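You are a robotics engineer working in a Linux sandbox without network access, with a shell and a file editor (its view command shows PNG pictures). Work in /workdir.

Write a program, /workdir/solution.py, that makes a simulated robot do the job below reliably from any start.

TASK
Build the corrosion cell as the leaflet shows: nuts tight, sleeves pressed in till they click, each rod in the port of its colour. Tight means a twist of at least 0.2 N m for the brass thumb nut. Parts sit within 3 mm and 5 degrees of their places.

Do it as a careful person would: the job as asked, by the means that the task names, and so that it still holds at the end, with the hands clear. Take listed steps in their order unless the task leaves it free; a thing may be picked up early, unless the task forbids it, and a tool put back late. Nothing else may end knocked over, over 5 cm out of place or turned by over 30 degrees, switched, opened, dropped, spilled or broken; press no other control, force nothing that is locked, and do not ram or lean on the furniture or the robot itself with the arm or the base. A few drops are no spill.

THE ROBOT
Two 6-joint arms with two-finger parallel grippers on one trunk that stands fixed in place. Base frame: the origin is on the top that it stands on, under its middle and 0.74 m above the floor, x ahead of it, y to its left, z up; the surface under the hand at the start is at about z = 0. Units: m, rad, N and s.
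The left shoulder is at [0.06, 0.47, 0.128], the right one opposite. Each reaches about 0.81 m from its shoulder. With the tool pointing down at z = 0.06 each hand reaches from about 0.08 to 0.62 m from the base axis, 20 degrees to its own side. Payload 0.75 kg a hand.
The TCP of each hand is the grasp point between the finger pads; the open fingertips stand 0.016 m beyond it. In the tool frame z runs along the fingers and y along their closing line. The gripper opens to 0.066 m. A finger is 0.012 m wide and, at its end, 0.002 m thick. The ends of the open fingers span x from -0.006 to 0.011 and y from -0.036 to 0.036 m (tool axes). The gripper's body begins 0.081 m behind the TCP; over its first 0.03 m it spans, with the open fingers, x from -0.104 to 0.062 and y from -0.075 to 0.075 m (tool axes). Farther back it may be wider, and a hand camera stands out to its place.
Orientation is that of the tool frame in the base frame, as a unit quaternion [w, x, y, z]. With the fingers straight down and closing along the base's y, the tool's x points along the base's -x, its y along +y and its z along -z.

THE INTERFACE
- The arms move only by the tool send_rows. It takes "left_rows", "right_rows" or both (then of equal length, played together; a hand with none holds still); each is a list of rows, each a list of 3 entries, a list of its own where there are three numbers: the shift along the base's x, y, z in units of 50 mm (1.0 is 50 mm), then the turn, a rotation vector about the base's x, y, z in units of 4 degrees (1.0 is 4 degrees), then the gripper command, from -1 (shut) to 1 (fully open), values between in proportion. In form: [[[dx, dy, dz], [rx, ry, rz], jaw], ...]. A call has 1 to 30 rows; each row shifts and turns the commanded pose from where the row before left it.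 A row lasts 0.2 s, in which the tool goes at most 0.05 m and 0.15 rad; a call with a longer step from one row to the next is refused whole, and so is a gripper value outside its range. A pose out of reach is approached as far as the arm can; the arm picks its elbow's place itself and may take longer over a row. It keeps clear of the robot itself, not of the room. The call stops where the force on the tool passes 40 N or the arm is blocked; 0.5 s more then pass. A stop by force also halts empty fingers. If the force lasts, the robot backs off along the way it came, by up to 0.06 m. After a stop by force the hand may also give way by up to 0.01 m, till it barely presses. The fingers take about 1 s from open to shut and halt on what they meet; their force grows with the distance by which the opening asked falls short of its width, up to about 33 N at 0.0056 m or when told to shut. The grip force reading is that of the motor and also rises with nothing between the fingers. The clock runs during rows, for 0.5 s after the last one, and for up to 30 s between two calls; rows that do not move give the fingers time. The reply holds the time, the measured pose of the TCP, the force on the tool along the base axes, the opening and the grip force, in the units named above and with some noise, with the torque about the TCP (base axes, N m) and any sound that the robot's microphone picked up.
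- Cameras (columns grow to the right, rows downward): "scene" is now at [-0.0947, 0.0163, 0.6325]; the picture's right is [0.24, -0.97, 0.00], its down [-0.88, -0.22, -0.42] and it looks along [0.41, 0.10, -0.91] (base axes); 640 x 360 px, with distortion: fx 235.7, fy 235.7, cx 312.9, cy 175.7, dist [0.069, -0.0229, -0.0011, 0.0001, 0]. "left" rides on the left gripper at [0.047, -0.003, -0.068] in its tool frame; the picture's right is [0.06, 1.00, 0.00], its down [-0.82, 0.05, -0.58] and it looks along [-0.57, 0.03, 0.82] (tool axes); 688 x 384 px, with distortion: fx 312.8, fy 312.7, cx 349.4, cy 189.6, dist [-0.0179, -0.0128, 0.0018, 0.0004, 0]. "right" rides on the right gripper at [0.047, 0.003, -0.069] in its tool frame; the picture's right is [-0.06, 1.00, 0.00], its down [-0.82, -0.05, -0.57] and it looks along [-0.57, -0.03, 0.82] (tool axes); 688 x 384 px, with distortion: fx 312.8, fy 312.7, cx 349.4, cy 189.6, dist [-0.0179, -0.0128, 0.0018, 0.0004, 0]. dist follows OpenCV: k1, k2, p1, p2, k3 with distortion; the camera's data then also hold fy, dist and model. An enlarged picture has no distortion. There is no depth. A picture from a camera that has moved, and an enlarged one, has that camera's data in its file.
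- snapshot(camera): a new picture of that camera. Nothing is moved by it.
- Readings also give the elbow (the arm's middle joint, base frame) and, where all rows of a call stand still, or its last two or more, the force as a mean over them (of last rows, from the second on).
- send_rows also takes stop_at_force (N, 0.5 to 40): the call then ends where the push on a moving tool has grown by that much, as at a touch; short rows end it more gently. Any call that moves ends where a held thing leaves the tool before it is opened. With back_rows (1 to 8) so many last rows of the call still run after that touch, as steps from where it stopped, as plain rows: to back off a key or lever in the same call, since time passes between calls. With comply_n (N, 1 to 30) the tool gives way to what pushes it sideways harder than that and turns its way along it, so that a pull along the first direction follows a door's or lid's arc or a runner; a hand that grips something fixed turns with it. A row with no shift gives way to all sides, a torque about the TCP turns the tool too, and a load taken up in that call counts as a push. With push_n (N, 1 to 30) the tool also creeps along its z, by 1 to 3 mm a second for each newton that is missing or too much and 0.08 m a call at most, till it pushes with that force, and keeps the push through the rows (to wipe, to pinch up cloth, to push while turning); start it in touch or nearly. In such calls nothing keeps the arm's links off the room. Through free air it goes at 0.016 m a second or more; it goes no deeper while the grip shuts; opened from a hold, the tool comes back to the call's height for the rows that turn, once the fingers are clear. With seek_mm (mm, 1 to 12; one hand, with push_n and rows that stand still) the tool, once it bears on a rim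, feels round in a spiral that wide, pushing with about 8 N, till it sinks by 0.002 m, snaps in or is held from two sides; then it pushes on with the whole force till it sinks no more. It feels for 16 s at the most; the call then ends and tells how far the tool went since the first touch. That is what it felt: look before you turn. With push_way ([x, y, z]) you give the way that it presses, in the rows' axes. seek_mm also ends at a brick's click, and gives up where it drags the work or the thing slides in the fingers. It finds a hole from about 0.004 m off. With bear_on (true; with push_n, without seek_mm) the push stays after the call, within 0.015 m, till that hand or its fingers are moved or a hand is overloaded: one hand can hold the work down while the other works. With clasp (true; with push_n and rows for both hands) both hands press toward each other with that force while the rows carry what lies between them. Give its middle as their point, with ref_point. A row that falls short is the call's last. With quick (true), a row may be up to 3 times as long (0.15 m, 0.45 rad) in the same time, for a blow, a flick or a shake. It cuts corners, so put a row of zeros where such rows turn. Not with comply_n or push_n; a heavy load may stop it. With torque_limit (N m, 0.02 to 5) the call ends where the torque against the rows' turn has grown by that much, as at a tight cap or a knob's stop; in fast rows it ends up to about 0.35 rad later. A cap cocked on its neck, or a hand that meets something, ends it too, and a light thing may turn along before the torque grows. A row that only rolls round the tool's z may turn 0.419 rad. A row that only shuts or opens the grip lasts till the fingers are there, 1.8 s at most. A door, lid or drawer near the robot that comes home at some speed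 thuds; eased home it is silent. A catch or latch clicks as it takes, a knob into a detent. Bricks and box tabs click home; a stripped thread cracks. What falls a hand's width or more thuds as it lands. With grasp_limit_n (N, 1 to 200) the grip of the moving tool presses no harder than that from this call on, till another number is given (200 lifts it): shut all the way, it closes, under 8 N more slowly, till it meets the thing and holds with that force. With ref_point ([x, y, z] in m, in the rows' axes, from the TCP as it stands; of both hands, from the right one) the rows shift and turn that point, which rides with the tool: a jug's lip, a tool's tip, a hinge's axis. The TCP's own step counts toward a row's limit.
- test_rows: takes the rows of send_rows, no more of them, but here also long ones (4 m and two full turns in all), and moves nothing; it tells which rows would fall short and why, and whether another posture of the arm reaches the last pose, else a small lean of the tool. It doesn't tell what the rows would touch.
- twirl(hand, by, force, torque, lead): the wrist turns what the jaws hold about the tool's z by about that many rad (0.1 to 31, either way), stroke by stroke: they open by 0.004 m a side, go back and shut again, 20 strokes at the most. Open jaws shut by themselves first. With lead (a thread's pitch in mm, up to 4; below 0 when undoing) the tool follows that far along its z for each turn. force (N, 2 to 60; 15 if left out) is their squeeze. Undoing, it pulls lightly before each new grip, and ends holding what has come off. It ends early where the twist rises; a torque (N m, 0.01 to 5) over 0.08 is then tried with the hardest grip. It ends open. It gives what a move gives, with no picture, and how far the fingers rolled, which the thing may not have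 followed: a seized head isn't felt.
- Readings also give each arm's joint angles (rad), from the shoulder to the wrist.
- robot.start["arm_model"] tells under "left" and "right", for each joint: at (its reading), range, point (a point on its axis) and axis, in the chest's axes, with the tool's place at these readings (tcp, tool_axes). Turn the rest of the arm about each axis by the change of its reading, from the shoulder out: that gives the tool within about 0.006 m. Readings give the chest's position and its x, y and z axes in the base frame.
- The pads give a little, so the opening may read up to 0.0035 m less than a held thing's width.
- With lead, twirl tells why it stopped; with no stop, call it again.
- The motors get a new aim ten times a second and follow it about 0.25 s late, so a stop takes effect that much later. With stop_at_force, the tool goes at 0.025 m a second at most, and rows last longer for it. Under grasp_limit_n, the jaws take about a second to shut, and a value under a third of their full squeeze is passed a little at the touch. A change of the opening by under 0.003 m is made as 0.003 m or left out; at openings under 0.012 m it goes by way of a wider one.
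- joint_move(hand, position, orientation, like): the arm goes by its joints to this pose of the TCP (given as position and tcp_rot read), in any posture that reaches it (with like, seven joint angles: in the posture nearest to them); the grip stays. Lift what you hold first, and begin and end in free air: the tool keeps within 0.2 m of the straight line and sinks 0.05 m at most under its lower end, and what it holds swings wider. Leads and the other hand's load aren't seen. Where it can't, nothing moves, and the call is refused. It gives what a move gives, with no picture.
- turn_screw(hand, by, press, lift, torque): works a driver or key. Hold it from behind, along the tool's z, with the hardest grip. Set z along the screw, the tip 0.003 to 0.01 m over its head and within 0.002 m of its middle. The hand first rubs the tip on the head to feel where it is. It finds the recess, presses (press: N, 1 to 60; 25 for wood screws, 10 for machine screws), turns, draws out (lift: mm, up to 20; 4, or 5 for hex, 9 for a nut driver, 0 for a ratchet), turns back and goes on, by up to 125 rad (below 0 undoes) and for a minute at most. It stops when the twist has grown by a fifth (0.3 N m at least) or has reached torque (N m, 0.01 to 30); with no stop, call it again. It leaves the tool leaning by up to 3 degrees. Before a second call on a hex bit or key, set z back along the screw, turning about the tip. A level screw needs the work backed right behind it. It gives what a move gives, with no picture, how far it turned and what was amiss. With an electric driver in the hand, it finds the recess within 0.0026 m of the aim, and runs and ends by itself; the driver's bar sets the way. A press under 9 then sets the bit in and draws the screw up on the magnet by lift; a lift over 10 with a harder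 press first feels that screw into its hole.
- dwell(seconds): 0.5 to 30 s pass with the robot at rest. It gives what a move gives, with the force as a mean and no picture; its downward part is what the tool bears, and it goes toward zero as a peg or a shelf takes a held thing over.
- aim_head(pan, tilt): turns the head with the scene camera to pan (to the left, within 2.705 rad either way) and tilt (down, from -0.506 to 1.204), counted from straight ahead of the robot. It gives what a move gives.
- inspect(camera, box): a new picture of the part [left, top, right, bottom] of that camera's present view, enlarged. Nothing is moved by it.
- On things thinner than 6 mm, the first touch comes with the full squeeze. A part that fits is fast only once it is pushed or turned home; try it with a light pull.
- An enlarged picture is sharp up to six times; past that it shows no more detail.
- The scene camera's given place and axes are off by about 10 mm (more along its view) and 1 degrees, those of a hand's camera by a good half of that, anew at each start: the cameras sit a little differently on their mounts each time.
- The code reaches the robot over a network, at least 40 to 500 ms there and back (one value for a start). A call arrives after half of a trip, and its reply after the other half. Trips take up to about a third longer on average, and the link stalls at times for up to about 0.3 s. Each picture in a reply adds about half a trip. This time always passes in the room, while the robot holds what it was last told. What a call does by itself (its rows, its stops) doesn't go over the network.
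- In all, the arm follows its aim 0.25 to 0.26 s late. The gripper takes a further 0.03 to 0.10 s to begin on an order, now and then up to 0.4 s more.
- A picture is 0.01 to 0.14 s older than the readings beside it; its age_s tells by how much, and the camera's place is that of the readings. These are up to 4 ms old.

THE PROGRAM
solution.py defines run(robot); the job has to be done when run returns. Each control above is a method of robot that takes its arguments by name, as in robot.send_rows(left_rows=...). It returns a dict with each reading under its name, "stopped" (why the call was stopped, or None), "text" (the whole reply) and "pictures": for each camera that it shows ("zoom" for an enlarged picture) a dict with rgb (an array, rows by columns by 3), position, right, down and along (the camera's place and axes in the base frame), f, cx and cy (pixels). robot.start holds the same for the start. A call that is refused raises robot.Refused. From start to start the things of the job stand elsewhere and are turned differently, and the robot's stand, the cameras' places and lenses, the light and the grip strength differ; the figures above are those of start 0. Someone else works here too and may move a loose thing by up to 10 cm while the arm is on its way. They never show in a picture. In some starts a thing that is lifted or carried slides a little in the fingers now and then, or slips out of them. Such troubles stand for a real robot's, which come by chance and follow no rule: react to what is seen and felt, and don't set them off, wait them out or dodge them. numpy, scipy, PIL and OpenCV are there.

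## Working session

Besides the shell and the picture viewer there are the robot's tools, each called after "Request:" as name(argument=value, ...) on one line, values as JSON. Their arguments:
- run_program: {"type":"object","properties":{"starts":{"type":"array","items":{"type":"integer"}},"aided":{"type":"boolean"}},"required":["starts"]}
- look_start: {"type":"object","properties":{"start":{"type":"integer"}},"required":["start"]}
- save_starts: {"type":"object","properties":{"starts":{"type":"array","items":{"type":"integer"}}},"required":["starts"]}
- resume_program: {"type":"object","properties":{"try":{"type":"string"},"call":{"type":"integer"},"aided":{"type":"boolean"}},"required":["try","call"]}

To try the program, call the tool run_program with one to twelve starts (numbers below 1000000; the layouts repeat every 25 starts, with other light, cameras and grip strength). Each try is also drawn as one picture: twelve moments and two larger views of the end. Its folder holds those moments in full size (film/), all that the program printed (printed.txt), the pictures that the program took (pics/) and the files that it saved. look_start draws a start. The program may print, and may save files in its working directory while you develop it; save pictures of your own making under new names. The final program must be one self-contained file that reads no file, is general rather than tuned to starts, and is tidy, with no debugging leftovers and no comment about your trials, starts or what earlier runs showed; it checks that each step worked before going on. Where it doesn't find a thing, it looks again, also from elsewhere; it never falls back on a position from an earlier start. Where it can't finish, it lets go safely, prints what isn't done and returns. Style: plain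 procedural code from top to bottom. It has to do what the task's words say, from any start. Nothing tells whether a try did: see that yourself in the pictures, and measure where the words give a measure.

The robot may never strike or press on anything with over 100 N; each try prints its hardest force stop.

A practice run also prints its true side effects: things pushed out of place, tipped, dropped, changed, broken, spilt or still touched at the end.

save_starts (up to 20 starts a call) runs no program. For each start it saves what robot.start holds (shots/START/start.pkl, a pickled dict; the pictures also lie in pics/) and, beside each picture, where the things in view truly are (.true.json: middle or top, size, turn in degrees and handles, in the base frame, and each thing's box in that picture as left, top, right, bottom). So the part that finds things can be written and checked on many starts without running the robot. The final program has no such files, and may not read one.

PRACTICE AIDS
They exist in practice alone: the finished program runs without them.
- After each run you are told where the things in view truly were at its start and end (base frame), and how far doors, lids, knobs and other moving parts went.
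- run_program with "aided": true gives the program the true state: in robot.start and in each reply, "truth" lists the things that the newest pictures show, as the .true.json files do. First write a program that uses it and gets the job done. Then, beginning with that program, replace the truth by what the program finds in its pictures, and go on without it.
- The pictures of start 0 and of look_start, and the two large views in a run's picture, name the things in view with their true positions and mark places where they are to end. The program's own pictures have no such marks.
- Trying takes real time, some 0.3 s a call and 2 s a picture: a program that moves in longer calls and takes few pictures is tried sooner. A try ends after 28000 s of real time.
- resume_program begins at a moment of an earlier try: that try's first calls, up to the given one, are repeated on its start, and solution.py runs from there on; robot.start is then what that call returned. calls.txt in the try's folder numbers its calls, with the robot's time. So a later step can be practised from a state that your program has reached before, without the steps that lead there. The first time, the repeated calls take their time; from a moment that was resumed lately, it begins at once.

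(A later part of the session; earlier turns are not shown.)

```bash
cd /workdir && cat src/g_handle.py
```

```text
# ---------------------------------------------------------------- measuring a part

def shows_colour(view, rod, T):
    """Whether the cap of a rod at T has the colour that it should have."""
    z = HANDLING[rod["kind"]]["height"]
    pixels = project(view, apply(T, lattice(-0.003, 0.003, -0.003, 0.003, z - 0.014, z + 0.002, 0.003)))
    hue, saturation, _ = cv2.cvtColor(sample(view["rgb"], pixels[None]), cv2.COLOR_RGB2HSV)[0].T
    right = (abs((hue - COLOURS[rod["colour"]][0] + 180) % 360 - 180) < 24) & (saturation > 0.18)
    return right.sum() >= 0.3 * in_sight(view, pixels).sum()


def measure(arm, part, radius):
    """Finds a part within a radius of where it is thought to be. Returns its pose, or None."""
    kind, guess = part["kind"], part["pose"]
    view = look(arm, extent(kind, guess, radius))
    if arm["load"] is not None:
        arm["load"]["pose"] = hand_at(arm) @ arm["grip"]
    lean = 0.05 if fallen(guess) else 0.02 if "rod" in kind else 0.01 if kind == "lid" else UPRIGHT
    slot = [([(0, 0, 0, RACK_DEPTH, 0.02)], guess)] if "rod" in kind and not fallen(guess) else []
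    others = screens(arm["things"], part) + slot
    doubt = [0.003, 0.003, 0.0015, lean, lean, 0.05 if kind in KEYED else 0]
    T, share, _ = search_model(view, MODELS[kind], guess, radius, doubt, others)[0]
    note('measure',part['name'],dbg(view,kind,(kind,T),others=others,T=T,guess=part['pose']),fmt(T),'%.2f'%share,'was',fmt(part['pose']),tru(kind,T))
    if share < (0.3 if kind in SURE else 0.45) or "rod" in kind and not shows_colour(view, part, T):
        return None
    return T if "rod" in kind or fallen(guess) else upright(*T[:3, 3], yaw_of(T))


def is_taken(things, part, T):
    """Whether another small part is known to be where this one would be at T."""
    return any(length(head_of(t["kind"], t["pose"]) - head_of(part["kind"], T)) < 0.012 for t in things
               if t is not part and t["kind"] in SMALL and t["pose"] is not None)


def see_lie(arm, part, place):
    """Looks how a small part stands or lies near a place. Returns the evidence for it and its pose, or 0 and None."""
    kind, things, span = part["kind"], arm["things"], 0.07 if "rod" in part["kind"] else 0.025
    view = look(arm, place + lattice(-span, span, -span, span, 0, 0.025, 1))
    others = screens([thing for thing in things if thing is not part], {"pose": pose(place)})
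    weight, T, share = fit_any_way(view, kind, place, 0.014, others)
    note('lie',part['name'],dbg(view,'lie_'+kind,(kind,T),others=others,T=T,p=place),place*1e3,fmt(T),'tilt %.0f evidence %.0f share %.2f'%(tilt_of(T)/DEG,weight,share),tru(kind,T))
    if is_taken(things, part, T) or share < 0.45 or weight < 22 or "rod" in kind and not shows_colour(view, part, T):
        return 0.0, None
    return weight, T if fallen(T) else upright(*T[:3, 3])


def check_lie(arm, part):
    """Makes sure that a small part has not fallen, or lies just as it seemed to."""
    kind, seemed = part["kind"], part["pose"]
    _, T = see_lie(arm, part, np.r_[head_of(kind, seemed)[:2], lowest(kind, seemed)])
    if T is not None and (fallen(T) or fallen(seemed)):
        part["pose"] = T
        if T[:3, 2] @ seemed[:3, 2] < math.cos(15 * DEG):
            raise Trouble("the %s does not lie as it seemed to" % part["name"])


def locate(arm, part, radius):
    """Measures a part anew; one that is not there counts as lost."""
    set_pose(arm["things"], part, measure(arm, part, radius))
    if part["pose"] is None:
        raise Trouble("the %s is not where it was" % part["name"])


def see_load(arm):
    """Measures how the held part sits in the fingers."""
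    kind = arm["load"]["kind"]
    view = look(arm, extent(kind, hand_at(arm) @ arm["grip"], 0.008))
    hand, model = hand_at(arm), MODELS[kind]
    pinch = hand @ pose((0, 0, 0.008))
    part = inverse(pinch) @ hand @ arm["grip"]

    def edges_of(T, view):
        points, tangents, _ = outline(model, T @ part, view)
        return apply(part, points), tangents @ part[:3, :3].T

    def fit(slide, swing, lean):
        doubt = [0.002, 0.001, 0.002, 0.4 * lean, lean, 0.03 if model["radius"] > 0.02 else 0]
        T, share, _ = fit_edges([view], edges_of, pinch @ pose((0, 0, slide), rot_y(swing)), doubt, 0.003, model["faint"])
        return share - 0.3 * abs(swing), T

    fits = [fit(*start) for start in [(0, 0, 0.006), (0.003, 0, 0.006), (0, 0, 0.05), (0.003, 0, 0.05),
                                      (0, 0.04, 0.05), (0, -0.04, 0.05)]]
    if max(share for share, _ in fits) < 0.55:
        fits += [fit(0.006, 0, 0.02)] + [fit(0.001, 0.12 * k, 0.08) for k in (-3, -2, -1, 1, 2, 3)]
    share, T = max(fits, key=lambda entry: entry[0])
    note('load',kind,dbg(view,'load_'+kind,(kind,T@part),T=T@part,hand=hand,grip=arm['grip'],width=arm['width']),'%.2f'%share,difference(pinch,T)*[1e3,1e3,1e3,57.3,57.3,57.3],fmt(T@part),tru(kind,T@part))
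    if share > (0.3 if kind in SURE else 0.4):
        arm["grip"] = inverse(hand) @ T @ part


# ---------------------------------------------------------------- choosing grips

HOVER = 0.045       # how far from a part the hand stops to look at it
LOOSE = 0.007       # how far the fingers open to let go
PAD_MIDDLE = 0.002  # along the tool's x


def grasp_pose(kind, T, heading, pitch, way=1):
    """The hand's pose on a part at T; for a ring, way tells which side of it is pinched."""
    grip, R = HANDLING[kind], tool_axes(heading, pitch)
    if fallen(T):
        R = rot_exp(np.cross(T[:3, 2], R[:, 1]) * (T[:3, 2] @ R[:, 1])) @ R
    pinch = apply(T, (0, 0, grip["height"])) + way * grip["aside"] * R[:, 1]
    hand = pose(pinch - R @ (PAD_MIDDLE, 0, TIP[2] - grip["depth"]), R)
    tips = apply(hand, FINGER_EDGES[1])[:, 2].min()
    return raised(hand, max(0.0, lowest(kind, T) + 3 * MM - tips)) if kind in SMALL else hand


def backed_off(T, distance):
    return shifted(T, -distance * T[:3, 2])


def pose_cost(arm, poses, opening, around, least=1.5 * MM):
    """How awkward or tight it is to move the hand between these poses; infinite if it cannot be done."""
    postures = [joints_for(arm, T) for T in poses]
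    if any(q is None for q in postures) or np.ptp(postures, axis=0).max() > 1.2:
        return math.inf
    balls = hand_points(opening)
    gap = min(clearance(arm["side"], q, T, balls, around) for q, T in zip(postures, poses))
    return math.inf if gap < least else max(map(strain, postures)) + 0.01 / min(gap - least + 0.0025, 0.03)


def pick_cost(arm, kind, T, around):
    grip = HANDLING[kind]
    return pose_cost(arm, [T, backed_off(T, HOVER), raised(T, grip["lift"])], grip["opening"], around)


def place_cost(arm, kind, T, around, least=-0.5 * MM):
    grip, askew = HANDLING[kind], abs(T[2, 1])
    if T[2, 2] > -0.35 or askew > 0.2:
        return math.inf
    return 5 * askew + pose_cost(arm, [T, raised(T, grip["rise"])], grip["width"] + LOOSE, around, least)


def repeat_cost(arm, part, heading):
    """What it costs to try a grip again that is like earlier ones on the same part."""
    return 0.7 * sum(side == arm["side"] and abs(wrap(h - heading)) < 0.5 for side, h in part["tried"])


def plan_grasp(arms, part, seat):
    """The best arm, and heading, pitch and way, to take a part such that it can then be put on its seat."""
    kind, turn = part["kind"], yaw_of(seat) - yaw_of(part["pose"])
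    around, liked = obstacles(arms[0]["things"], [part]), 15 * DEG if "rod" in kind else 0.0
    best = (math.inf, None, None)
    for pitch in sorted(np.arange(-4, 10) * 5 * DEG, key=lambda pitch: abs(pitch - liked - 0.01)):
        extra = 3 * abs(pitch - liked) + 12 * max(0, pitch - 20 * DEG)
        for arm in arms if extra + 0.6 < best[0] else ():
            for way in (1, -1) if HANDLING[kind]["aside"] else (1,):
                places = np.array([place_cost(arm, kind, grasp_pose(kind, seat, h + turn, pitch, way), around)
                                   for h in HEADINGS])
                for heading, place in zip(HEADINGS, places if kind in KEYED else [places.min()] * len(places)):
                    if extra + place < best[0]:
                        T = grasp_pose(kind, part["pose"], heading, pitch, way)
                        cost = extra + place + pick_cost(arm, kind, T, around) + repeat_cost(arm, part, heading)
                        best = (cost, arm, (heading, pitch, way)) if cost < best[0] else best
    return best


def aslant_cost(arm, kind, T, around, least=0.0):
    return pose_cost(arm, [T, backed_off(T, HOVER)], HANDLING[kind]["opening"], around, least)


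def plan_righting(arms, part, targets):
    """The best arm, heading and pitch to take a small part however it lies, and the target that it can be brought to."""
    kind, T, around = part["kind"], part["pose"], obstacles(arms[0]["things"], [part])
    picks = [(aslant_cost(arm, kind, grasp_pose(kind, T, heading, pitch), around) + repeat_cost(arm, part, heading),
              arm, (heading, pitch)) for arm in arms for pitch in np.arange(-11, 12) * 5 * DEG
             for heading in HEADINGS if abs(tool_axes(heading)[:, 1] @ T[:3, 2]) < 0.09]
    best, considered = (math.inf, None, None, None), set()
    for cost, arm, how in sorted(picks, key=lambda entry: entry[0]):
        grip = inverse(grasp_pose(kind, T, *how)) @ T
        hold = (arm["side"], round(math.atan2(grip[0, 2], grip[2, 2]) / (5 * DEG)))
        for target in targets if cost + 0.3 < best[0] and hold not in considered else ():
            total = cost + min(place_cost(arm, kind, target @ upright(0, 0, 0, turn) @ inverse(grip), around)
                               for turn in HEADINGS)
            best = (total, arm, how, target) if total < best[0] else best
        considered.add(hold)
    return best


def turned_to_suit(arm, seat):
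    """The seat, turned about its axis as suits the arm best unless the held part is keyed."""
    part, around = arm["load"], obstacles(arm["things"], [arm["load"]])
    turns = [upright(0, 0, 0, turn) for turn in np.arange(1 if part["kind"] in KEYED else 72) * 5 * DEG]
    for least in (-0.5 * MM, -4 * MM):
        costs = [place_cost(arm, part["kind"], seat @ turn @ inverse(arm["grip"]), around, least) for turn in turns]
        if min(costs) < math.inf:
            return turns[int(np.argmin(costs))]
    raise Trouble("the %s cannot be put in its place as it is held" % part["name"])


# ---------------------------------------------------------------- taking hold

def close_in(arm, T):
    """Brings the hand from its hover onto a pose."""
    glide(arm, backed_off(T, 0.025))
    glide(arm, T, 0.008)
    settle(arm, T, 1.2 * MM, 1.2 * MM)
    note('closed in',fmt(inverse(T)@hand_at(arm)))
    if length((hand_at(arm) - T)[:3, 3]) > 0.004:
        raise Trouble("the %s hand does not get to its place" % arm["side"])


def grips(arm, kind):
    return -0.0045 < arm["width"] - HANDLING[kind]["width"] < 0.003 and arm["width"] > 0.0018


def pick(arm, part, how, aslant=False):
    """Takes a part and lifts it, straight up or back along the fingers."""
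    kind, grip = part["kind"], HANDLING[part["kind"]]
    arm["opening"] = grip["opening"]
    part["tried"].append((arm["side"], how[0]))
    travel(arm, backed_off(grasp_pose(kind, part["pose"], *how), HOVER))
    if kind in ("nut", "sleeve") or fallen(part["pose"]):
        check_lie(arm, part)
    locate(arm, part, 0.012)
    T = grasp_pose(kind, part["pose"], *how)
    if aslant_cost(arm, kind, T, obstacles(arm["things"], [part]), -4 * MM) == math.inf:
        raise Trouble("there is less room round the %s than there seemed to be" % part["name"])
    close_in(arm, T)
    if not fallen(part["pose"]):
        locate(arm, part, 0.003)
    shut(arm)
    note('closed',arm['width'],arm['reply'][arm['side']+'_grip_force'])
    if not grips(arm, kind):
        raise Trouble("the %s was missed" % part["name"])
    arm["load"], arm["grip"], part["home"] = part, inverse(hand_at(arm)) @ part["pose"], part["pose"]
    if aslant:
        glide(arm, raised(backed_off(hand_at(arm), HOVER), 0.01), 0.01)
    else:
        lift(arm, grip["lift"])
    learn_sag(arm, 1.0)
    if not grips(arm, kind):
        raise Trouble("the %s slipped out" % part["name"])
    see_load(arm)


# ---------------------------------------------------------------- putting down

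def foot_at(arm, q=None):
    """The place of the held part's foot, or of the empty hand."""
    return (hand_at(arm, q) @ (np.eye(4) if arm["load"] is None else arm["grip"]))[:3, 3]


def levers(arm, q):
    """How the held part's foot, or the empty hand, moves as each joint turns."""
    return np.array([foot_at(arm, q + 0.001 * joint) - foot_at(arm, q) for joint in np.eye(6)]) / 0.001


def dipped(arm, q, depth):
    """The posture q lowered at the shoulder alone, which moves things at its own height straight down."""
    return q + SHOULDER_JOINT * depth / length((foot_at(arm, q) - SHOULDER[arm["side"]])[:2])


def dip(arm, depth, step=0.003):
    """Lowers the hand at the shoulder alone."""
    start, n = arm["aim"].copy(), math.ceil(depth / step)
    start[1] = arm["q"][1]
    path = [dipped(arm, start, depth * t) for t in np.arange(n + 1) / n]
    play_freely(arm, [q + SHOULDER_JOINT * friction(start) for q in path + path[-1:]] + path[-1:])


def rub_in(arm, mouth, depth):
    """Presses lightly at the shoulder while waist and wrist circle, so that a part on the rim of its seat drops in."""
    start = arm["aim"].copy()
    start[1] = arm["q"][1]
    end, band = dipped(arm, start, depth), friction(start)
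    moves, miss = levers(arm, start)[[0, 4], :2], (foot_at(arm) - mouth[:3, 3])[:2]
    end[[0, 4]] -= np.linalg.lstsq(moves.T, miss * (1 - MM / max(length(miss), MM)), rcond=0.1)[0]
    radii = np.interp(np.arange(20), (0, 7, 13, 19), (1, 2.5, 2.5, 0)) * MM
    path = [end + (math.cos(a) * (band[0] + r / length(moves[0])), band[1], 0, 0,
                   math.sin(a) * (band[4] + r / max(length(moves[1]), 0.15)), 0)
            for a, r in zip(np.arange(20) * math.pi / 3, radii)]
    play_freely(arm, path + [end + SHOULDER_JOINT * band, end])


def come_down(arm, goal):
    """Shakes the joints to the middle of their friction just above a posture, and lowers the shoulder onto it."""
    band, above = friction(goal) + 0.0015, dipped(arm, goal, -0.004)
    play_freely(arm, [above + band * (a, -abs(a) - 0.5, a, a, a, a) for a in DITHER[2:]]
                + [goal + SHOULDER_JOINT * band] * 2 + [goal])


def line_up(arm, mouth):
    """Brings the held part to rest a little above the mouth of its seat, such that the shoulder can lower it in."""
    for attempt in range(8):
        come_down(arm, dipped(arm, need_joints(arm, mouth @ inverse(arm["grip"])), -0.005 if attempt else -0.008))
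        if attempt == 0:
            see_load(arm)
        else:
            look(arm)
        height = foot_at(arm)[2] - mouth[2, 3]
        miss = (foot_at(arm, dipped(arm, arm["q"], height)) - mouth[:3, 3])[:2]
        note('line_up',miss*1e3,'%.1f'%(height*1e3),(arm['q']-arm['aim'])*1e3)
        if length(miss) < (0.45 + 0.08 * attempt) * MM and height > 0.5 * MM:
            return
        learn_sag(arm, 0.8 if attempt == 0 else 0.4)


def sink(arm, T):
    """Lowers the hand straight toward T, against whatever it meets."""
    play_freely(arm, against_friction(arm["aim"], straight_path(arm, hand_at(arm, arm["aim"]), T, 0.005)))
    note('sink',(hand_at(arm)[:3,3]-T[:3,3])*1e3,arm['force'],arm['width'])


def enter(arm, mouth, depth):
    """Brings the held part this deep, and upright, into the mouth of its seat."""
    above = lambda: foot_at(arm)[2] - mouth[2, 3]
    leans = lambda: tilt_of(inverse(mouth) @ hand_at(arm) @ arm["grip"]) > 6 * DEG
    for _ in range(3):
        if above() < 0.002:
            lift(arm, 0.008 - above())
        glide(arm, raised(mouth, 0.012) @ inverse(arm["grip"]))
        line_up(arm, mouth)
        dip(arm, above() + depth + 0.001)
        note('dipped to %.1f of %.1f'%(above()*1e3,-depth*1e3),(foot_at(arm)-mouth[:3,3])*1e3,arm['force'])
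        for press in (0.006, 0.009):
            if -0.6 * depth < above() < 2.5 * MM and not leans():
                rub_in(arm, mouth, press)
                see_load(arm)
                note('rubbed to %.1f'%(above()*1e3),(foot_at(arm)-mouth[:3,3])*1e3,arm['force'])
        if above() < -0.55 * depth and not leans():
            return
    raise Trouble("the %s does not enter its seat" % arm["load"]["name"])


def lower(arm, seat, entry, rest):
    """Lowers the held part into a seat that it enters at one height and comes to rest in at another.

    A nut or a sleeve fits its seat closely and so shows how far the arm is off, which is allowed for from then on.
    """
    height = lambda: foot_at(arm)[2] - seat[2, 3]
    seat = shifted(seat, arm["drift"])
    enter(arm, raised(seat, entry), min(entry - rest, 0.01))
    if arm["load"]["kind"] in ("nut", "sleeve") and seat[2, 3] > 0.05:
        arm["drift"] = np.clip(arm["drift"] + 0.5 * (foot_at(arm) - seat[:3, 3]) * (1, 1, 0), -1.3 * MM, 1.3 * MM)
    for beyond in (0.002, 0.006, 0.011):
        if height() > rest + 1.2 * MM:
            sink(arm, raised(seat, rest - beyond) @ inverse(arm["grip"]))
    if height() > rest + 3.5 * MM:
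        see_load(arm)
    note('lowered to %.1f'%(height()*1e3),(foot_at(arm)-seat[:3,3])*1e3,'drift',arm['drift']*1e3)
    if height() > rest + 3.5 * MM:
        raise Trouble("the %s sticks above its seat" % arm["load"]["name"])


def let_go(arm):
    """Eases the push without pulling at the part, opens the fingers and rises."""
    part = arm["load"]
    part["pose"] = hand_at(arm) @ arm["grip"]
    play_freely(arm, [dipped(arm, arm["q"], 0.002)] * 2)
    set_opening(arm, HANDLING[part["kind"]]["width"] + LOOSE)
    arm["load"] = None
    lift(arm, 0.05)


def set_down(arm, place):
    """Puts the held part on the bench, or stands a rod in its slot of the rack."""
    part = arm["load"]
    place = place if fallen(place) else upright(*place[:3, 3], yaw_of(place))
    travel(arm, raised(place, HANDLING[part["kind"]]["lift"]) @ inverse(arm["grip"]))
    if "rod" in part["kind"] and not fallen(place):
        lower(arm, place, RACK_DEPTH, 0.0)
    else:
        see_load(arm)
        T = raised(place, 0.008) @ inverse(arm["grip"])
        glide(arm, T)
        settle(arm, T, 2 * MM, 3 * MM)
        dip(arm, foot_at(arm)[2] - place[2, 3] + 0.004)
        note('set down',(foot_at(arm)-place[:3,3])*1e3,arm['force'])
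    let_go(arm)
    part["pose"] = place


def set_down_here(arm):
    """Lowers the held part onto whatever is under it, and lets go."""
    T = hand_at(arm, arm["aim"])
    play(arm, straight_path(arm, T, raised(T, -foot_at(arm)[2] - 0.003), 0.005), stop_at_force=6)
    let_go(arm)


def back_off(arm):
    """Frees a hand after trouble: it puts back what it still holds, and rises."""
    part = arm["load"]
    if part is not None and not grips(arm, part["kind"]):
        part["pose"] = arm["load"] = None
    if arm["load"] is not None:
        lift(arm, HANDLING[part["kind"]]["rise"] if foot_at(arm)[2] < 0.13 else 0.02)
        see_load(arm)
        set_down(arm, part["home"])
    elif not arm["parked"]:
        set_opening(arm, min(FULL_OPENING, max(arm["opening"], arm["width"] + LOOSE)))
        lift(arm, 0.05)
```

```bash
cd /workdir && cat src/i_steps.py src/z_main.py
```

```text
# ---------------------------------------------------------------- putting a part in its place

def look_at_cell(arm, heading=0.0):
    """Views the cell from above and measures where it stands."""
    mark = cell_mark(arm["things"])
    travel(arm, viewpoint(arm, apply(the(arm["things"], "stand")["pose"], (0, 0, 0.08)), 0.24, heading))
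    locate(arm, mark, 0.012)


def check_seated(arm, part, seat):
    """Looks whether a part that was let go sits on its seat, and if so makes it part of the cell."""
    things, kind = arm["things"], part["kind"]
    stand, pinch = the(things, "stand"), (0, 0, HANDLING[kind]["height"])
    for heading in (None, 0.0, 1.6)[1 if MODELS[kind]["radius"] > 0.02 else 0:]:
        part["pose"] = stand["pose"] @ seat
        if heading is not None:
            travel(arm, viewpoint(arm, apply(part["pose"], pinch), 0.2, heading))
        if kind != "lid":
            locate(arm, cell_mark(things), 0.008)
        part["pose"] = stand["pose"] @ seat
        T = measure(arm, part, 0.008)
        if T is not None:
            error = apply(T, pinch) - apply(part["pose"], pinch)
            note('seated',part['name'],error*1e3)
            if length(error[:2]) < 3 * MM and abs(error[2]) < 3 * MM:
                x, y, _ = apply(inverse(part["pose"]), T[:3, 3])
                part["seat"] = seat @ pose((x, y, 0)) if kind == "jar" else seat
                return
    part["pose"] = T
    raise Trouble("the %s does not sit in its place" % part["name"])


def install(arm, part, how, seat):
    """Takes a loose part and puts it on its seat, which is given in the stand's frame."""
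    things, kind = arm["things"], part["kind"]
    stand, handling = the(things, "stand"), HANDLING[kind]
    if kind == "lid":
        look_at_cell(arm)
    pick(arm, part, how, aslant=fallen(part["pose"]))
    seat = seat @ turned_to_suit(arm, stand["pose"] @ seat)
    travel(arm, raised(stand["pose"] @ seat, handling["rise"]) @ inverse(arm["grip"]))
    see_load(arm)
    if kind != "lid":
        locate(arm, cell_mark(things), 0.012)
    before = clicks(arm)
    lower(arm, stand["pose"] @ seat, handling["entry"], handling["rest"])
    if kind == "sleeve" and how[1] < 7 * DEG:
        press(arm, stand["pose"] @ seat @ inverse(arm["grip"]), before)
    let_go(arm)
    part["fast"] = clicks(arm) > before if kind == "sleeve" else kind != "nut"
    if clicks(arm) < before:
        in_port(things, "sleeve", seat)["fast"] = False
    check_seated(arm, part, raised(seat, 0.0 if part["fast"] else handling["rest"]))


def in_turn(job, parts, seats):
    """The parts, led by the one for the first of the seats, chosen such that one hand reaches each part and its seat."""
    cell = the(job["things"], "stand")["pose"]
    costs = [[min(max(0, reach_of(arm, part["pose"]) - 0.5) ** 2 + 3 * max(0, reach_of(arm, cell @ seat) - 0.5) ** 2
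                  for arm in job["arms"]) for part in parts] for seat in seats]
    return [parts[i] for i in linear_sum_assignment(costs)[1]]


def free_places(job, part, room):
    """Places on the bench, well apart, with this much room for a part; those that both hands reach come first."""
    points, places = lattice(0.12, 0.48, -0.36, 0.36, 0, 0, 0.03), []
    points = points[distances(points + 0.01 * UP, obstacles(job["things"], [part])) > room]
    for point in sorted(points, key=lambda p: max(reach_of(arm, pose(p)) for arm in job["arms"])):
        places += [point] if all(length(point - place) > 0.1 for place in places) else []
    return places


def bring_nearer(job, part, seat):
    """Moves a part to a free place on the bench from which it can be brought to its seat. Returns whether it could."""
    arms = job["arms"]
    for point in free_places(job, part, MODELS[part["kind"]]["radius"] + 0.025)[:6]:
        place = upright(*point, yaw_of(part["pose"]))
        cost, arm, how = plan_grasp(arms, part, place)
        if cost < math.inf and plan_grasp(arms, dict(part, pose=place, tried=[]), seat)[0] < math.inf:
            note('PLAN','NEARER',arm['side'],np.array(how[:2])/DEG,cost,fmt(place))
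            pick(arm, part, how)
            set_down(arm, place @ turned_to_suit(arm, place))
            part["tried"] = []
            return True
    return False


def handy_lies(job, part, places):
    """Poses in which a small part can be laid on one of these places such that a hand can stand it up from there."""
    kind, around, lies = part["kind"], obstacles(job["things"], [part]), []
    for place in places:
        costs = []
        for heading in HEADINGS[::2]:
            T = resting(kind, rot_z(heading) @ rot_y(math.pi / 2), place)
            if distances(load_points(kind, T)[:, :3], around).min() > 0.015:
                hands = [grasp_pose(kind, T, heading, -0.75), grasp_pose(kind, T, heading + math.pi, 0.75)]
                costs.append((min(aslant_cost(arm, kind, hand, around) for arm in job["arms"] for hand in hands), T))
        lies += [T for cost, T in costs if cost < min(cost for cost, _ in costs) + 1]
    return lies


def rescue(job, part):
    """Moves a small part that has fallen or is hard to get at to a free place. Returns whether it could.

    The part is stood up if the hand can turn that far, else laid down or left on its head. A rod is always laid down.
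    """
    kind, places = part["kind"], (free_places(job, part, 0.07) + free_places(job, part, 0.04))[:5]
    for tilt in (90,) if "rod" in kind else (0, 90, 180):
        targets = handy_lies(job, part, places) if tilt == 90 else [resting(kind, rot_y(tilt * DEG), p) for p in places]
        cost, arm, how, target = plan_righting(job["arms"], part, targets)
        note('PLAN','RESCUE',part['name'],fmt(part['pose']),cost,arm and (arm['side'],np.array(how)/DEG,fmt(target)))
        if cost < math.inf:
            pick(arm, part, how, aslant=True)
            part["home"], part["tried"] = target @ turned_to_suit(arm, target), []
            set_down(arm, part["home"])
            return True
    return False


def plan_install(arms, part, seat):
    """The cost of bringing a part straight to its seat, the arm for it and its grip."""
    if not fallen(part["pose"]):
        return plan_grasp(arms, part, seat)
    return plan_righting(arms, part, [seat] if "rod" in part["kind"] else [])[:3]


def make_handier(job, part, seat):
    """Moves a part that no hand can bring straight to its seat. Returns whether it could."""
    if fallen(part["pose"]):
        return rescue(job, part)
    return "rod" not in part["kind"] and (bring_nearer(job, part, seat) or part["kind"] in SMALL and rescue(job, part))


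def install_next(job, name, seats):
    """Puts one of the loose parts of this name on the first of the seats that are left for them."""
    things = job["things"]
    find(job, things)
    parts = in_turn(job, [thing for thing in things if thing["name"] == name and thing["seat"] is None], seats)
    seat, leaflet = the(things, "stand")["pose"] @ seats[0], the(things, "leaflet")
    parts = [part for part in parts if lowest(part["kind"], part["pose"]) > 0.08] or parts      # first what lies on the cell
    for _ in range(5):
        for part in parts:
            cost, arm, how = plan_install(job["arms"], part, seat)
            note('PLAN',part['name'],arm and arm['side'],how and np.array(how[:2])/DEG,cost)
            if cost < math.inf:
                return install(arm, part, how, seats[0])
        if not any(make_handier(job, part, seat) for part in parts):
            if leaflet["doubt"] < 0:
                break
            leaflet["doubt"] = -SPARE
    for part in parts:
        part["pose"] = None
    raise Trouble("no hand can bring the %s to its place" % name)


# ---------------------------------------------------------------- working on a part in the cell

def upright_hand(job, part, opening, pose_of, turns):
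    """The arm, and heading and pitch, with which a hand works on a part of the cell as nearly upright as can be."""
    around, options = obstacles(job["things"], [part]), []
    for arm in job["arms"]:
        for pitch in np.arange(9) * 1.5 * DEG:
            for heading in bearing(arm["side"], part["pose"][:3, 3]) + np.array(turns):
                T = pose_of(part, heading, pitch)
                cost = pose_cost(arm, [T, backed_off(T, HOVER)], opening, around)
                options.append((cost + 12 * pitch, len(options), arm, heading, pitch))
    cost, _, arm, heading, pitch = min(options)
    note('UPRIGHT',part['name'],arm['side'],heading/DEG,pitch/DEG,cost)
    if cost == math.inf:
        raise Trouble("no hand reaches the %s in its place" % part["name"])
    return arm, heading, pitch


def hover_over(job, part, opening, pose_of, turns):
    """Brings a hand over a part of the cell, measures the cell, and returns the arm, its heading and its pitch."""
    find(job, job["things"])
    arm, heading, pitch = upright_hand(job, part, opening, pose_of, turns)
    arm["opening"] = opening
    travel(arm, backed_off(pose_of(part, heading, pitch), HOVER))
    locate(arm, cell_mark(job["things"]), 0.012)
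    return arm, heading, pitch


# ---------------------------------------------------------------- the sleeves

# The height, on each part, of the face that the fingertips press on, and their opening for it.
PRESSING = {"sleeve": (0.0225, 0.0125), "rod": (0.113, 0.008), "long rod": (0.131, 0.008)}


def in_port(things, kind, seat):
    """The sleeve or rod that sits on the axis of a seat, or None."""
    return next((t for t in things if kind in t["kind"] and t["seat"] is not None and apart(t["seat"], seat) < 0.01), None)


def press(arm, T, before):
    """Pushes straight down, ever harder, till one more click is heard or the hand sinks past T."""
    start = arm["q"].copy()
    for force in np.arange(9, 39, 3):
        if clicks(arm) > before or hand_at(arm)[2, 3] < T[2, 3] - 0.003 or length(arm["force"]) > 36:
            return
        if play(arm, [start - force * levers(arm, start)[:, 2] / STIFFNESS] * 2):
            return
        note('press',force,(hand_at(arm)[:3,3]-T[:3,3])*1e3,arm['force'],arm['width'])


def fingertips_on(part, heading, pitch):
    R = tool_axes(heading, pitch)
    return pose(apply(part["pose"], (0, 0, PRESSING[part["kind"]][0])) - R @ TIP, R)


def press_home(job, sleeve):
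    """Presses with the fingertips on a sleeve that stands in its port, or on the cap of the rod in it."""
    part = in_port(job["things"], "rod", sleeve["seat"]) or sleeve
    arm, heading, pitch = hover_over(job, part, PRESSING[part["kind"]][1], fingertips_on, HEADINGS)
    T, before = fingertips_on(part, heading, pitch), clicks(arm)
    close_in(arm, raised(T, 0.005 if part is sleeve else 0.013))
    dip(arm, hand_at(arm)[2, 3] - T[2, 3] + 0.002)
    press(arm, T, before)
    glide(arm, hand_at(arm))
    lift(arm, 0.05)
    if clicks(arm) > before:
        sleeve["fast"] = True


# ---------------------------------------------------------------- the nuts

LEAD = 1.25 * MM / (2 * math.pi)    # the thread's way for each rad
SNUG, TIGHT, FIRM = 0.1, 0.22, 0.3      # twists in N m; the task asks for 0.2
NUT_OPENING = 0.037


def on_nut(nut, heading, pitch):
    return grasp_pose("nut", nut["pose"], heading, pitch) @ pose((PAD_MIDDLE, 0, 0))


def nut_height(nut):
    return nut["seat"][2, 3] - NUT_SEAT * MM


def set_nut_height(things, nut, height):
    nut["seat"] = raised(nut["seat"], float(np.clip(height, 0, HANDLING["nut"]["rest"])) - nut_height(nut))
    nut["pose"] = the(things, "stand")["pose"] @ nut["seat"]


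def surround_nut(job, nut):
    """Puts open fingers round a nut on its stud. Returns the arm and the angles between which its hand can roll."""
    arm, heading, pitch = hover_over(job, nut, NUT_OPENING + 0.003, on_nut, [0.0])
    close_in(arm, on_nut(nut, heading, pitch))
    around, balls, span = obstacles(job["things"], [nut]), hand_points(NUT_OPENING), []
    for sign in (-1, 1):
        postures = [np.r_[arm["aim"][:5], sign * a] for a in np.arange(0.5, 2.65, 0.15)]
        free = [clearance(arm["side"], q, hand_at(arm, q), balls[len(FINGER_POINTS) * 2:], around) > 0.012 for q in postures]
        span.append(postures[max(0, (free + [False]).index(False) - 1)][5])
    note('span',span)
    return arm, span


def regrip(arm, nut, angle, force):
    """Lets go of the nut, rolls back to an angle, follows the nut down and grips it again."""
    set_opening(arm, NUT_OPENING)
    stopped = roll(arm, angle)
    for attempt in range(3):
        above = hand_at(arm)[2, 3] - on_nut(nut, 0.0, 0.0)[2, 3]
        if above > (1.2 + attempt) * MM and not stopped:
            learn_sag(arm, 1.0 if attempt else 0.0)
            dip(arm, above - 0.3 * MM)
    shut(arm, force)
    note('regrip',(hand_at(arm)[:3,3]-on_nut(nut,0,0)[:3,3])*1e3,arm['width'],arm['reply'][arm['side']+'_grip_force'])
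    if stopped or not grips(arm, "nut"):
        raise Trouble("the fingers lost a nut")


def turn_nut(arm, nut, angle, step, **limit):
    """Rolls the gripped nut on by an angle. Returns whether the twist reached the limit on the way."""
    start, height = arm["q"][5], nut_height(nut)
    set_nut_height(arm["things"], nut, height - angle * LEAD)
    stopped = roll(arm, arm["aim"][5] + angle, step, **limit)
    note('turned %.2f of %.2f'%(arm['q'][5]-start,angle),limit,'lag %.1f torque %.2f'%((arm['aim'][5]-arm['q'][5])*1e3,arm['reply'][arm['side']+'_ft_torque'][2]),arm['force'],(hand_at(arm)[:3,3]-on_nut(nut,0,0)[:3,3])*1e3)
    set_nut_height(arm["things"], nut, height - (arm["q"][5] - start) * LEAD)
    if not grips(arm, "nut") or stopped and "torque" not in stopped:
        raise Trouble("the fingers lost a nut")
    return bool(stopped)


def leave_nut(arm):
    set_opening(arm, NUT_OPENING)
    lift(arm, 0.05)


def run_down(job, nut):
    """Spins a nut down, with a light grip, till it is a little above the lid, which one nut alone would tilt."""
    arm, (low, high) = surround_nut(job, nut)
    while nut_height(nut) > 1.4 * MM:
        angle = min(high - low, (nut_height(nut) - 1.2 * MM) / LEAD)
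        regrip(arm, nut, max(low, min(-angle / 2, high - angle)), 14)
        turn_nut(arm, nut, angle, 0.4)
    leave_nut(arm)


def snug_down(job, nut):
    """Turns a nut till it bears on the lid."""
    arm, (low, high) = surround_nut(job, nut)
    for _ in range(math.ceil(30 / (high - low))):
        regrip(arm, nut, low, 200)
        if turn_nut(arm, nut, high - low, 0.3, torque_limit=SNUG):
            return leave_nut(arm)
    raise Trouble("a nut does not come down on the lid")


def tighten(job, nut):
    """Turns a nut in short strokes, since slipping fingers drag the cell, till it is tight, and then a little more."""
    arm, _ = surround_nut(job, nut)
    for _ in range(12):
        regrip(arm, nut, -0.5, 200)
        if turn_nut(arm, nut, 0.8, 0.1, torque_limit=TIGHT):
            nut["fast"] = True
            turn_nut(arm, nut, 0.45, 0.08, torque_limit=FIRM)
            return leave_nut(arm)
    raise Trouble("a nut does not get tight")
# ---------------------------------------------------------------- the job

def persist(job, step, *arguments, tries=5):
    """Carries out a step; after trouble it frees the hands and begins the step again."""
    for attempt in range(tries):
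        try:
            for arm in job["arms"] if attempt else ():
                back_off(arm)
            note('STEP',step.__name__,[a for a in arguments if isinstance(a,str)],checkpoint(job))
            return step(job, *arguments)
        except (Trouble, job["robot"].Refused) as trouble:
            note('TROUBLE',trouble,trouble_picture(job))
            print("Trouble:", trouble)
    raise Trouble("a step failed %d times" % tries)


def install_all(job, name, places):
    """Puts the parts of a name on their seats, given in mm in the stand's frame."""
    seats = [pose(np.array(place) * MM) for place in places]
    for done in range(len(seats) - sum(t["name"] == name and t["seat"] is None for t in job["things"]), len(seats)):
        persist(job, install_next, name, seats[done:], tries=7)


def press_sleeves(job):
    """Presses on the sleeves, on those in doubt first, till there has been a click for every one."""
    sleeves, arm = [thing for thing in job["things"] if thing["kind"] == "sleeve"], job["arms"][0]
    for also_fast in (False, False, True):
        for sleeve in sleeves:
            if clicks(arm) < len(sleeves) and (also_fast or not sleeve["fast"]):
                persist(job, press_home, sleeve, tries=3)
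    for sleeve in sleeves:
        sleeve["fast"] = sleeve["fast"] or clicks(arm) >= len(sleeves)


def build_cell(job):
    """The leaflet's steps, in their order."""
    things = job["things"]
    of_kind = lambda kind: [thing for thing in things if thing["kind"] == kind]
    install_all(job, "jar", [(0, 0, JAR_SEAT)])
    install_all(job, "gasket", [(*the(things, "jar")["seat"][:2, 3] / MM, GASKET_SEAT)])
    install_all(job, "lid", [(0, 0, LID_SEAT)])

    install_all(job, "nut", [(x, y, NUT_SEAT) for x, y in STUDS])
    if len(loose(things, "sleeve")) == len(PORTS):
        for step in (run_down, snug_down, tighten):
            for nut in of_kind("nut"):
                persist(job, step, nut, tries=3)

    install_all(job, "sleeve", [(x, y, LID_SEAT + z - SPIGOT) for _, (x, y, z) in PORTS[::-1]])
    press_sleeves(job)

    for colour in dict(PORTS):
        install_all(job, colour + " rod", [(x, y, ROD_SEAT) for c, (x, y, _) in PORTS if c == colour])
    press_sleeves(job)


def new_job(robot):
    things, sounds = new_things(), []
    right, left = (new_arm(robot, side, things, sounds) for side in ("right", "left"))
    right["other"], left["other"] = left, right
    return {"robot": robot, "things": things, "arms": [right, left], "eye": np.eye(4)}


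def clear_the_view(job):
    """Lifts the hands well over the bench, of which nothing is known yet, and turns the head toward it."""
    for arm in job["arms"]:
        if hand_at(arm)[2, 3] < 0.3:
            play_freely(arm, [arm["aim"] - SHOULDER_JOINT * a for a in (0.1, 0.2, 0.3)])
        park(arm)
    job["robot"].aim_head(pan=0.0, tilt=1.0)


def clear_the_hands(job):
    for arm in job["arms"]:
        if arm["load"] is not None:
            back_off(arm)
        park(arm)


def free_the_hands(job):
    for arm in job["arms"]:
        if arm["load"] is not None:
            set_down_here(arm)
        park(arm)


def run(robot):
    job = new_job(robot)
    try:
        persist(job, clear_the_view)
        persist(job, calibrate_all)
        build_cell(job)
    except Trouble as trouble:
        print("Stopped:", trouble)
    for step, tries in ((clear_the_hands, 3), (free_the_hands, 1)):
        try:
            persist(job, step, tries=tries)
        except Trouble:
            print("The hands are not clear.")
    parts = [thing for thing in job["things"] if thing["kind"] in HANDLING]
    undone = [part["name"] + (" not in place" if part["seat"] is None else " not fast")
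              for part in parts if part["seat"] is None or not part["fast"]]
    print("Not done: " + ", ".join(undone) if undone else "The cell is built.")
```

```bash
cd /workdir && cat src/h_survey.py; cat my/lg.sh; cat my/z_hooks.py | head -60
```

```text
# ---------------------------------------------------------------- looking round

# Heading and pitch of the views from which an arm is calibrated.
CALIBRATION_VIEWS = [(0, 0), (1.7, 0.1), (0, 0.4), (-1.7, -0.15), (-2.6, -0.3)]


def reach_of(arm, T):
    return length((T[:3, 3] - SHOULDER[arm["side"]])[:2])


def nearest_arm(job, point):
    return min(job["arms"], key=lambda arm: reach_of(arm, pose(point)))


def scene_view(job):
    """The whole bench as the scene camera sees it, with the arms out of the way."""
    robot = job["robot"]
    for arm in job["arms"]:
        park(arm)
    picture = robot.snapshot(camera="scene")["pictures"]["scene"]
    whole = make_view(picture, given_pose(picture) @ job["eye"])
    xs, ys = np.linspace(*BENCH[:2], 4), np.linspace(*BENCH[2:], 4)
    boxes = [zoom_box(whole, [(x, y, 0) for x in xs[i:i + 2] for y in ys[j:j + 2]], 107) for i, j in np.ndindex(3, 3)]
    view = mosaic([robot.inspect(camera="scene", box=box)["pictures"]["zoom"] for box in boxes], whole["camera"])
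    note('scene view',dbg(view,'scene'))
    return view


def lookouts(job):
    """From where to search the bench by hand (arm, point, heading, pitch): under the lid and behind the rack first."""
    rack, stand = the(job["things"], "rack")["pose"], the(job["things"], "stand")["pose"]
    points = [] if rack is None else [apply(rack, (0.09, y, 0)) for y in (0.06, -0.12)]
    points += [] if stand is None else [stand[:3, 3] * (1, 1, 0) + d for d in ((0.11, 0, 0), (0.05, -0.12, 0))]
    points += [np.array([x, y, 0]) for y in (-0.45, -0.18, 0.15, 0.42) for x in (0.18, 0.36, 0.54)]
    sides = [] if stand is None or loose(job["things"], "lid") else [(arm, a) for arm in job["arms"] for a in (-1.1, 1.1)]
    return [(arm, stand[:3, 3], a, 0.3) for arm, a in sides] + [(nearest_arm(job, p), p, 0.0, 0.0) for p in points]


def search_from(job, wanted, arm, point, heading, pitch):
    """Looks at a point of the bench with a hand's camera, and more closely at all that may be a lost small part."""
    things = job["things"]
    try:
        place = viewpoint(arm, point, 0.28, heading, pitch, 0.04)
    except Trouble:
        return
    arm["opening"] = FULL_OPENING
    travel(arm, place)
    view = look(arm)
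    note('search view',point*1e3,dbg(view,'search'))
    take_stock(things, view, whole=False)
    for name in sorted({part["name"] for part in wanted if part["kind"] in SMALL and part["pose"] is None}):
        lost = [part for part in wanted if part["name"] == name and part["pose"] is None]
        near = [p for p in stray_places(view, lost[0], things) if length(p - view["camera"][:3, 3]) < 0.4]
        for _, T in sorted([see_lie(arm, lost[0], p) for p in near], key=lambda fit: -fit[0]):
            if lost and T is not None and not is_taken(things, lost[0], T):
                lost.pop()["pose"] = T


def find(job, wanted):
    """Looks for those of the wanted things that are lost: with the scene camera, then from place to place by hand."""
    things, hints = job["things"], []
    lost = [thing for thing in wanted if thing["pose"] is None]
    if not lost:
        return
    view = scene_view(job)
    take_stock(things, view)
    for part in lost:
        if part["kind"] in SMALL and part["pose"] is not None:
            hints.append(head_of(part["kind"], part["pose"]))
            part["pose"] = None
    for part in lost:
        for place in stray_places(view, part, things)[:6] if part["kind"] in SMALL else ():
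            if abs(place[1]) < 0.56 and all(length(place - hint) > 0.05 for hint in hints):
                hints.append(place)
    note('searching',[t['name'] for t in lost],np.array(hints)*1e3)
    for lookout in [(nearest_arm(job, hint), hint, 0.0, 0.0) for hint in hints] + lookouts(job):
        if any(thing["pose"] is None for thing in lost):
            search_from(job, lost, *lookout)
    if any(thing["pose"] is None for thing in lost):
        raise Trouble("not to be found: " + ", ".join(thing["name"] for thing in lost if thing["pose"] is None))


def sight(arm, part, heading, pitch):
    """Looks at a large part from one more side, and calibrates the arm by all that it has seen."""
    kind, model = part["kind"], MODELS[part["kind"]]
    middle = apply(part["pose"], (0, 0, 0.6 * model["middle"]))
    travel(arm, viewpoint(arm, middle, 0.24 if kind == "lid" else 0.29, heading, pitch, 0.025))
    if not arm["sightings"] and not calibrate_fingers(arm):
        raise Trouble("the %s camera does not see its fingers" % arm["side"])
    T, share, _ = fit_part(look(arm), kind, part["pose"], 0.09, 0.04)
    if share > 0.4:
        view = look(arm, extent(kind, T, 0.008))
        T, share, covariance = fit_model([view], model, T, [0.01, 0.01, 0.008, 0.05, 0.05, 0.08], 0.003)
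        note('sight',arm['side'],dbg(view,'cal_'+kind,(kind,T),T=T),fmt(T),'%.2f'%share,'was',fmt(part['pose']),tru(kind,T))
    if share < 0.6:
        set_pose(arm["things"], part, None)
        raise Trouble("the %s is not where it was" % kind)
    set_pose(arm["things"], part, add_sighting(arm, view, T, covariance, kind))


def calibrate(job, arm):
    """Calibrates an arm on the nearer of stand and lid. The second arm takes over the first one's frame."""
    things = job["things"]
    stand, lid = the(things, "stand"), the(things, "lid")
    find(job, [thing for thing in things if thing["kind"] not in ("nut", "sleeve")])
    near = min(stand, lid, key=lambda part: reach_of(arm, part["pose"]) + 0.1 * (part is lid))
    known = stand["pose"] if arm["other"]["sightings"] else None
    arm["sightings"] = []
    for part, views in ((near, CALIBRATION_VIEWS), (stand, CALIBRATION_VIEWS[:2] if near is lid else [])):
        for heading, pitch in views:
            sight(arm, part, heading, pitch)
    if known is not None:
        arm["base"] = known @ inverse(stand["pose"]) @ arm["base"]
    places = calibrate_arm(arm)
    misses = [length((camera_at(arm, s["q"]) @ s["seen"] - places[s["mark"]])[:3, 3]) for s in arm["sightings"]]
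    note('calibrated',arm['side'],np.array(misses)*1e3,'offsets',arm['offsets']*1e3,'base',fmt(arm['base']))
    if max(misses) > 0.003 or apart(arm["base"], np.eye(4)) > 0.07:
        for other in job["arms"]:
            other["sightings"], other["base"] = [], np.eye(4)
        raise Trouble("the %s arm's views do not agree" % arm["side"])
    for kind, T in places.items():
        set_pose(things, the(things, kind), T)


def range_scene_camera(job):
    """Finds how far the scene camera is off along its view, by the size of the large round parts, and takes stock."""
    job["eye"] = np.eye(4)
    view = scene_view(job)

    def score(eye):
        moved, total = dict(view, camera=view["camera"] @ eye), 0.0
        for kind in ("stand", "gasket", "lid"):
            plain = dict(MODELS[kind], rims=MODELS[kind]["rims"][:2], flanks=[])
            fits = [search_model(moved, plain, upright(*place), 0.02, [0.004] * 3 + [0.025, 0.025, 0])[0]
                    for place in spots(moved, kind, 2, 0.0)]
            total += max([share - abs(T[2, 3]) / 0.05 for T, share, _ in fits], default=0.0)
        return total

    job["eye"] = max((pose((0, 0, 0.015 * k)) for k in sorted(range(-4, 5), key=abs)), key=score)
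    note('range',job['eye'][2,3])
    take_stock(job["things"], dict(view, camera=view["camera"] @ job["eye"]))


def calibrate_scene_camera(job):
    """Sets the scene camera right by the stand and the lid, and finds everything else again."""
    things, view = job["things"], scene_view(job)
    points, pixels = [], []
    for kind in KEYED:
        T, share, _ = fit_part(view, kind, the(things, kind)["pose"], 0.09, 0.04)
        if share < 0.6:
            set_pose(things, the(things, kind), None)
            raise Trouble("the %s is not where it was" % kind)
        edge = outline(MODELS[kind], T, view)[0][::20]
        points.append(apply(the(things, kind)["pose"], edge))
        pixels.append(project(view, apply(T, edge)))

    def misfit(x):
        error = project(dict(view, camera=nudged(view["camera"], x)), np.vstack(points)) - np.vstack(pixels)
        return np.r_[x / 0.015, error.ravel() / 1.5]

    x = robust_fit(misfit, robust_fit(misfit, np.zeros(6), 6), 6)
    job["eye"] = nudged(job["eye"], x)
    note('eye',x*1e3,'misfit %.2f'%(1.5*abs(misfit(x)[6:]).max()))
    for thing in things:
        thing["doubt"], thing["pose"] = 0.0, thing["pose"] if thing["kind"] in KEYED else None
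    take_stock(things, dict(view, camera=nudged(view["camera"], x)))
    note('stock',*['\n   %s %s %s'%(t['name'],t['pose'] is not None and fmt(t['pose']),t['pose'] is not None and tru(t['kind'],t['pose'])) for t in things])


def calibrate_all(job):
    """Calibrates both arms and the scene camera."""
    for arm in job["arms"]:
        arm["sightings"], arm["base"] = [], np.eye(4)
    range_scene_camera(job)
    for arm in job["arms"]:
        calibrate(job, arm)
    calibrate_scene_camera(job)
#!/bin/bash
# lg.sh rundir from to [pattern]  -> compact log lines between two call numbers
awk -F'[][|]' -v a=${2:-0} -v b=${3:-99999} '/^\[/{c=$2} c>=a&&c<=b' /workdir/runs/$(cd /workdir/runs; ls -d $1 2>/dev/null || ls -d $1*)/log.txt | grep -v '  spot\|  placing\|span\|torque grew' | grep -E "${4:-.}" | sed -E 's/ TRUE/ T/g; s/\| tilt/|/g; s/^\[([0-9]+)\|[0-9]+\|[0-9]+\]/\1/; s/ was \([^)]*\)//; s/ +/ /g; s/yaw //g; s/-0\.0 /0 /g; s/ 0\.0 / 0 /g' | cut -c1-${W:-170}
# ---- development hooks (not part of the final program)
import os as _os, pickle as _pk, time as _time, traceback as _tb
np.set_printoptions(precision=2,suppress=True,linewidth=200)
_LOG=open('log.txt','w'); _os.makedirs('dbg',exist_ok=True); _os.makedirs('states',exist_ok=True)
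_S={'calls':0,'clock':0,'n':0,'t0':_time.time(),'truth':None}
def note(*a): print('[%d|%.0f|%.0f]'%(_S['calls'],_S['clock'],_time.time()-_S['t0']),*a,file=_LOG,flush=True)
def fmt(T): return '(%.1f %.1f %.1f | tilt %.1f %.1f yaw %.1f)'%(*(T[:3,3]*1000),T[0,2]/DEG,T[1,2]/DEG,yaw_of(T)/DEG)
def tru(kind,T):
    w={'rod':'electrode','long rod':'electrode'}.get(kind,kind); c=[t for t in _S['truth'] or [] if t['name'].split()[-1] in (w,kind.split()[-1])]
    if not c: return ''
    t=min(c,key=lambda t:length(np.subtract(t['centre'][:2],T[:2,3])))
    return 'TRUE %.0f %.0f z %.0f..%.0f yaw %s'%(t['centre'][0]*1e3,t['centre'][1]*1e3,t['foot_top_z'][0]*1e3,t['foot_top_z'][1]*1e3,t.get('yaw')) if length(np.subtract(t['centre'][:2],T[:2,3]))<0.06 else ''
class Wrap:
    def __init__(s,rb): s.rb=rb; s.start=rb.start; s.Refused=rb.Refused
    def __getattr__(s,name):
        def call(**k):
            r=getattr(s.rb,name)(**k); _S['calls']+=1; _S['clock']=r.get('clock',_S['clock'])
            if r.get('truth'): _S['truth']=r['truth']
            extra=[l for l in r['text'].split('\n') if not l.startswith(('clock','left_','right_','chest','head pan','left joints allow','right joints allow','taken')) and 'times; it has' not in l]
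            if name not in('snapshot','inspect','joint_move') and (r['stopped'] or 'heard' in r['text'] or 'out of reach' in r['text'] or 'push_n' in k):
                h=k.get('hand') or ('left' if 'left_rows' in k else 'right')
                note('   >',name,'F',r.get(h+'_ft_force'),'w',r.get(h+'_gripper_width'),'|',' / '.join(extra)[:420])
            return r
        return call
def _draw(view,P):
    im=np.ascontiguousarray((255*(np.clip(view['rgb'][:,:,::-1],0,255)/255)**0.8).astype(np.uint8))
    for k,pts in enumerate(P):
        for u in project(view,pts):
            if abs(u).max()<3000: cv2.circle(im,tuple(int(v) for v in u*8),7,[(255,0,255),(0,255,255),(255,255,0)][k%3],-1,cv2.LINE_AA,3)
    return im
def dbg(view,name,*items,others=(),**extra):
    _S['n']+=1; f='dbg/%03d_%s'%(_S['n'],name.replace(' ','_'))
    cv2.imwrite(f+'.jpg',_draw(view,[apply(T,outline(MODELS[k],T,view,others,7)[0]) for k,T in items]))
    d={k:v for k,v in view.items() if k not in('rgb','raw','hidden','hsv')}; d['pic']={k:v for k,v in view['raw'].items() if k!='rgb'}
    d['jpg']=cv2.imencode('.jpg',np.clip(view['raw']['rgb'],0,255).astype(np.uint8),[cv2.IMWRITE_JPEG_QUALITY,97])[1]; d['hidden']=None if view['hidden'] is None else cv2.imencode('.png',view['hidden'])[1]; d.update(extra,others=others)
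    _pk.dump(d,open(f+'.pkl','wb'))
    return '#%d'%_S['n']
_make_view=make_view
def make_view(picture,camera):
    v=_make_view(picture,camera); v['raw']=picture; return v
def checkpoint(job):
    rb=job['robot']
    for o in [job]+job['arms']: o['robot']=None
    _pk.dump(dict(job=job,calls=_S['calls'],pictures={k:dict(p,rgb=p['rgb'][:,:,:1]*0) for k,p in rb.start['pictures'].items()}),open('states/%d.pkl'%_S['calls'],'wb'))
    for o in [job]+job['arms']: o['robot']=rb
    return ''
def trouble_picture(job):
    return _tb.format_exc().strip().split('\n')[-3].strip()[-60:]
def load_state(path,robot):
    pass
    d=_pk.load(open(path,'rb')); _S['calls']=d['calls']; robot.start=dict(robot.start,pictures=d['pictures']); job=d['job']
    for o in [job]+job['arms']: o['robot']=robot
    for t in job['things']: t.setdefault('tried',[])
    return job
_run=run
def run(robot):
    try: _run(Wrap(robot))
    finally: note('END','rss %.0f MB cpu %.0f'%(_res.getrusage(0).ru_maxrss/1e3,_time.process_time())); print('calls',_S['calls'],'clock %.0f'%_S['clock'],'real %.0f'%(_time.time()-_S['t0']))
import resource as _res
_end=note
```

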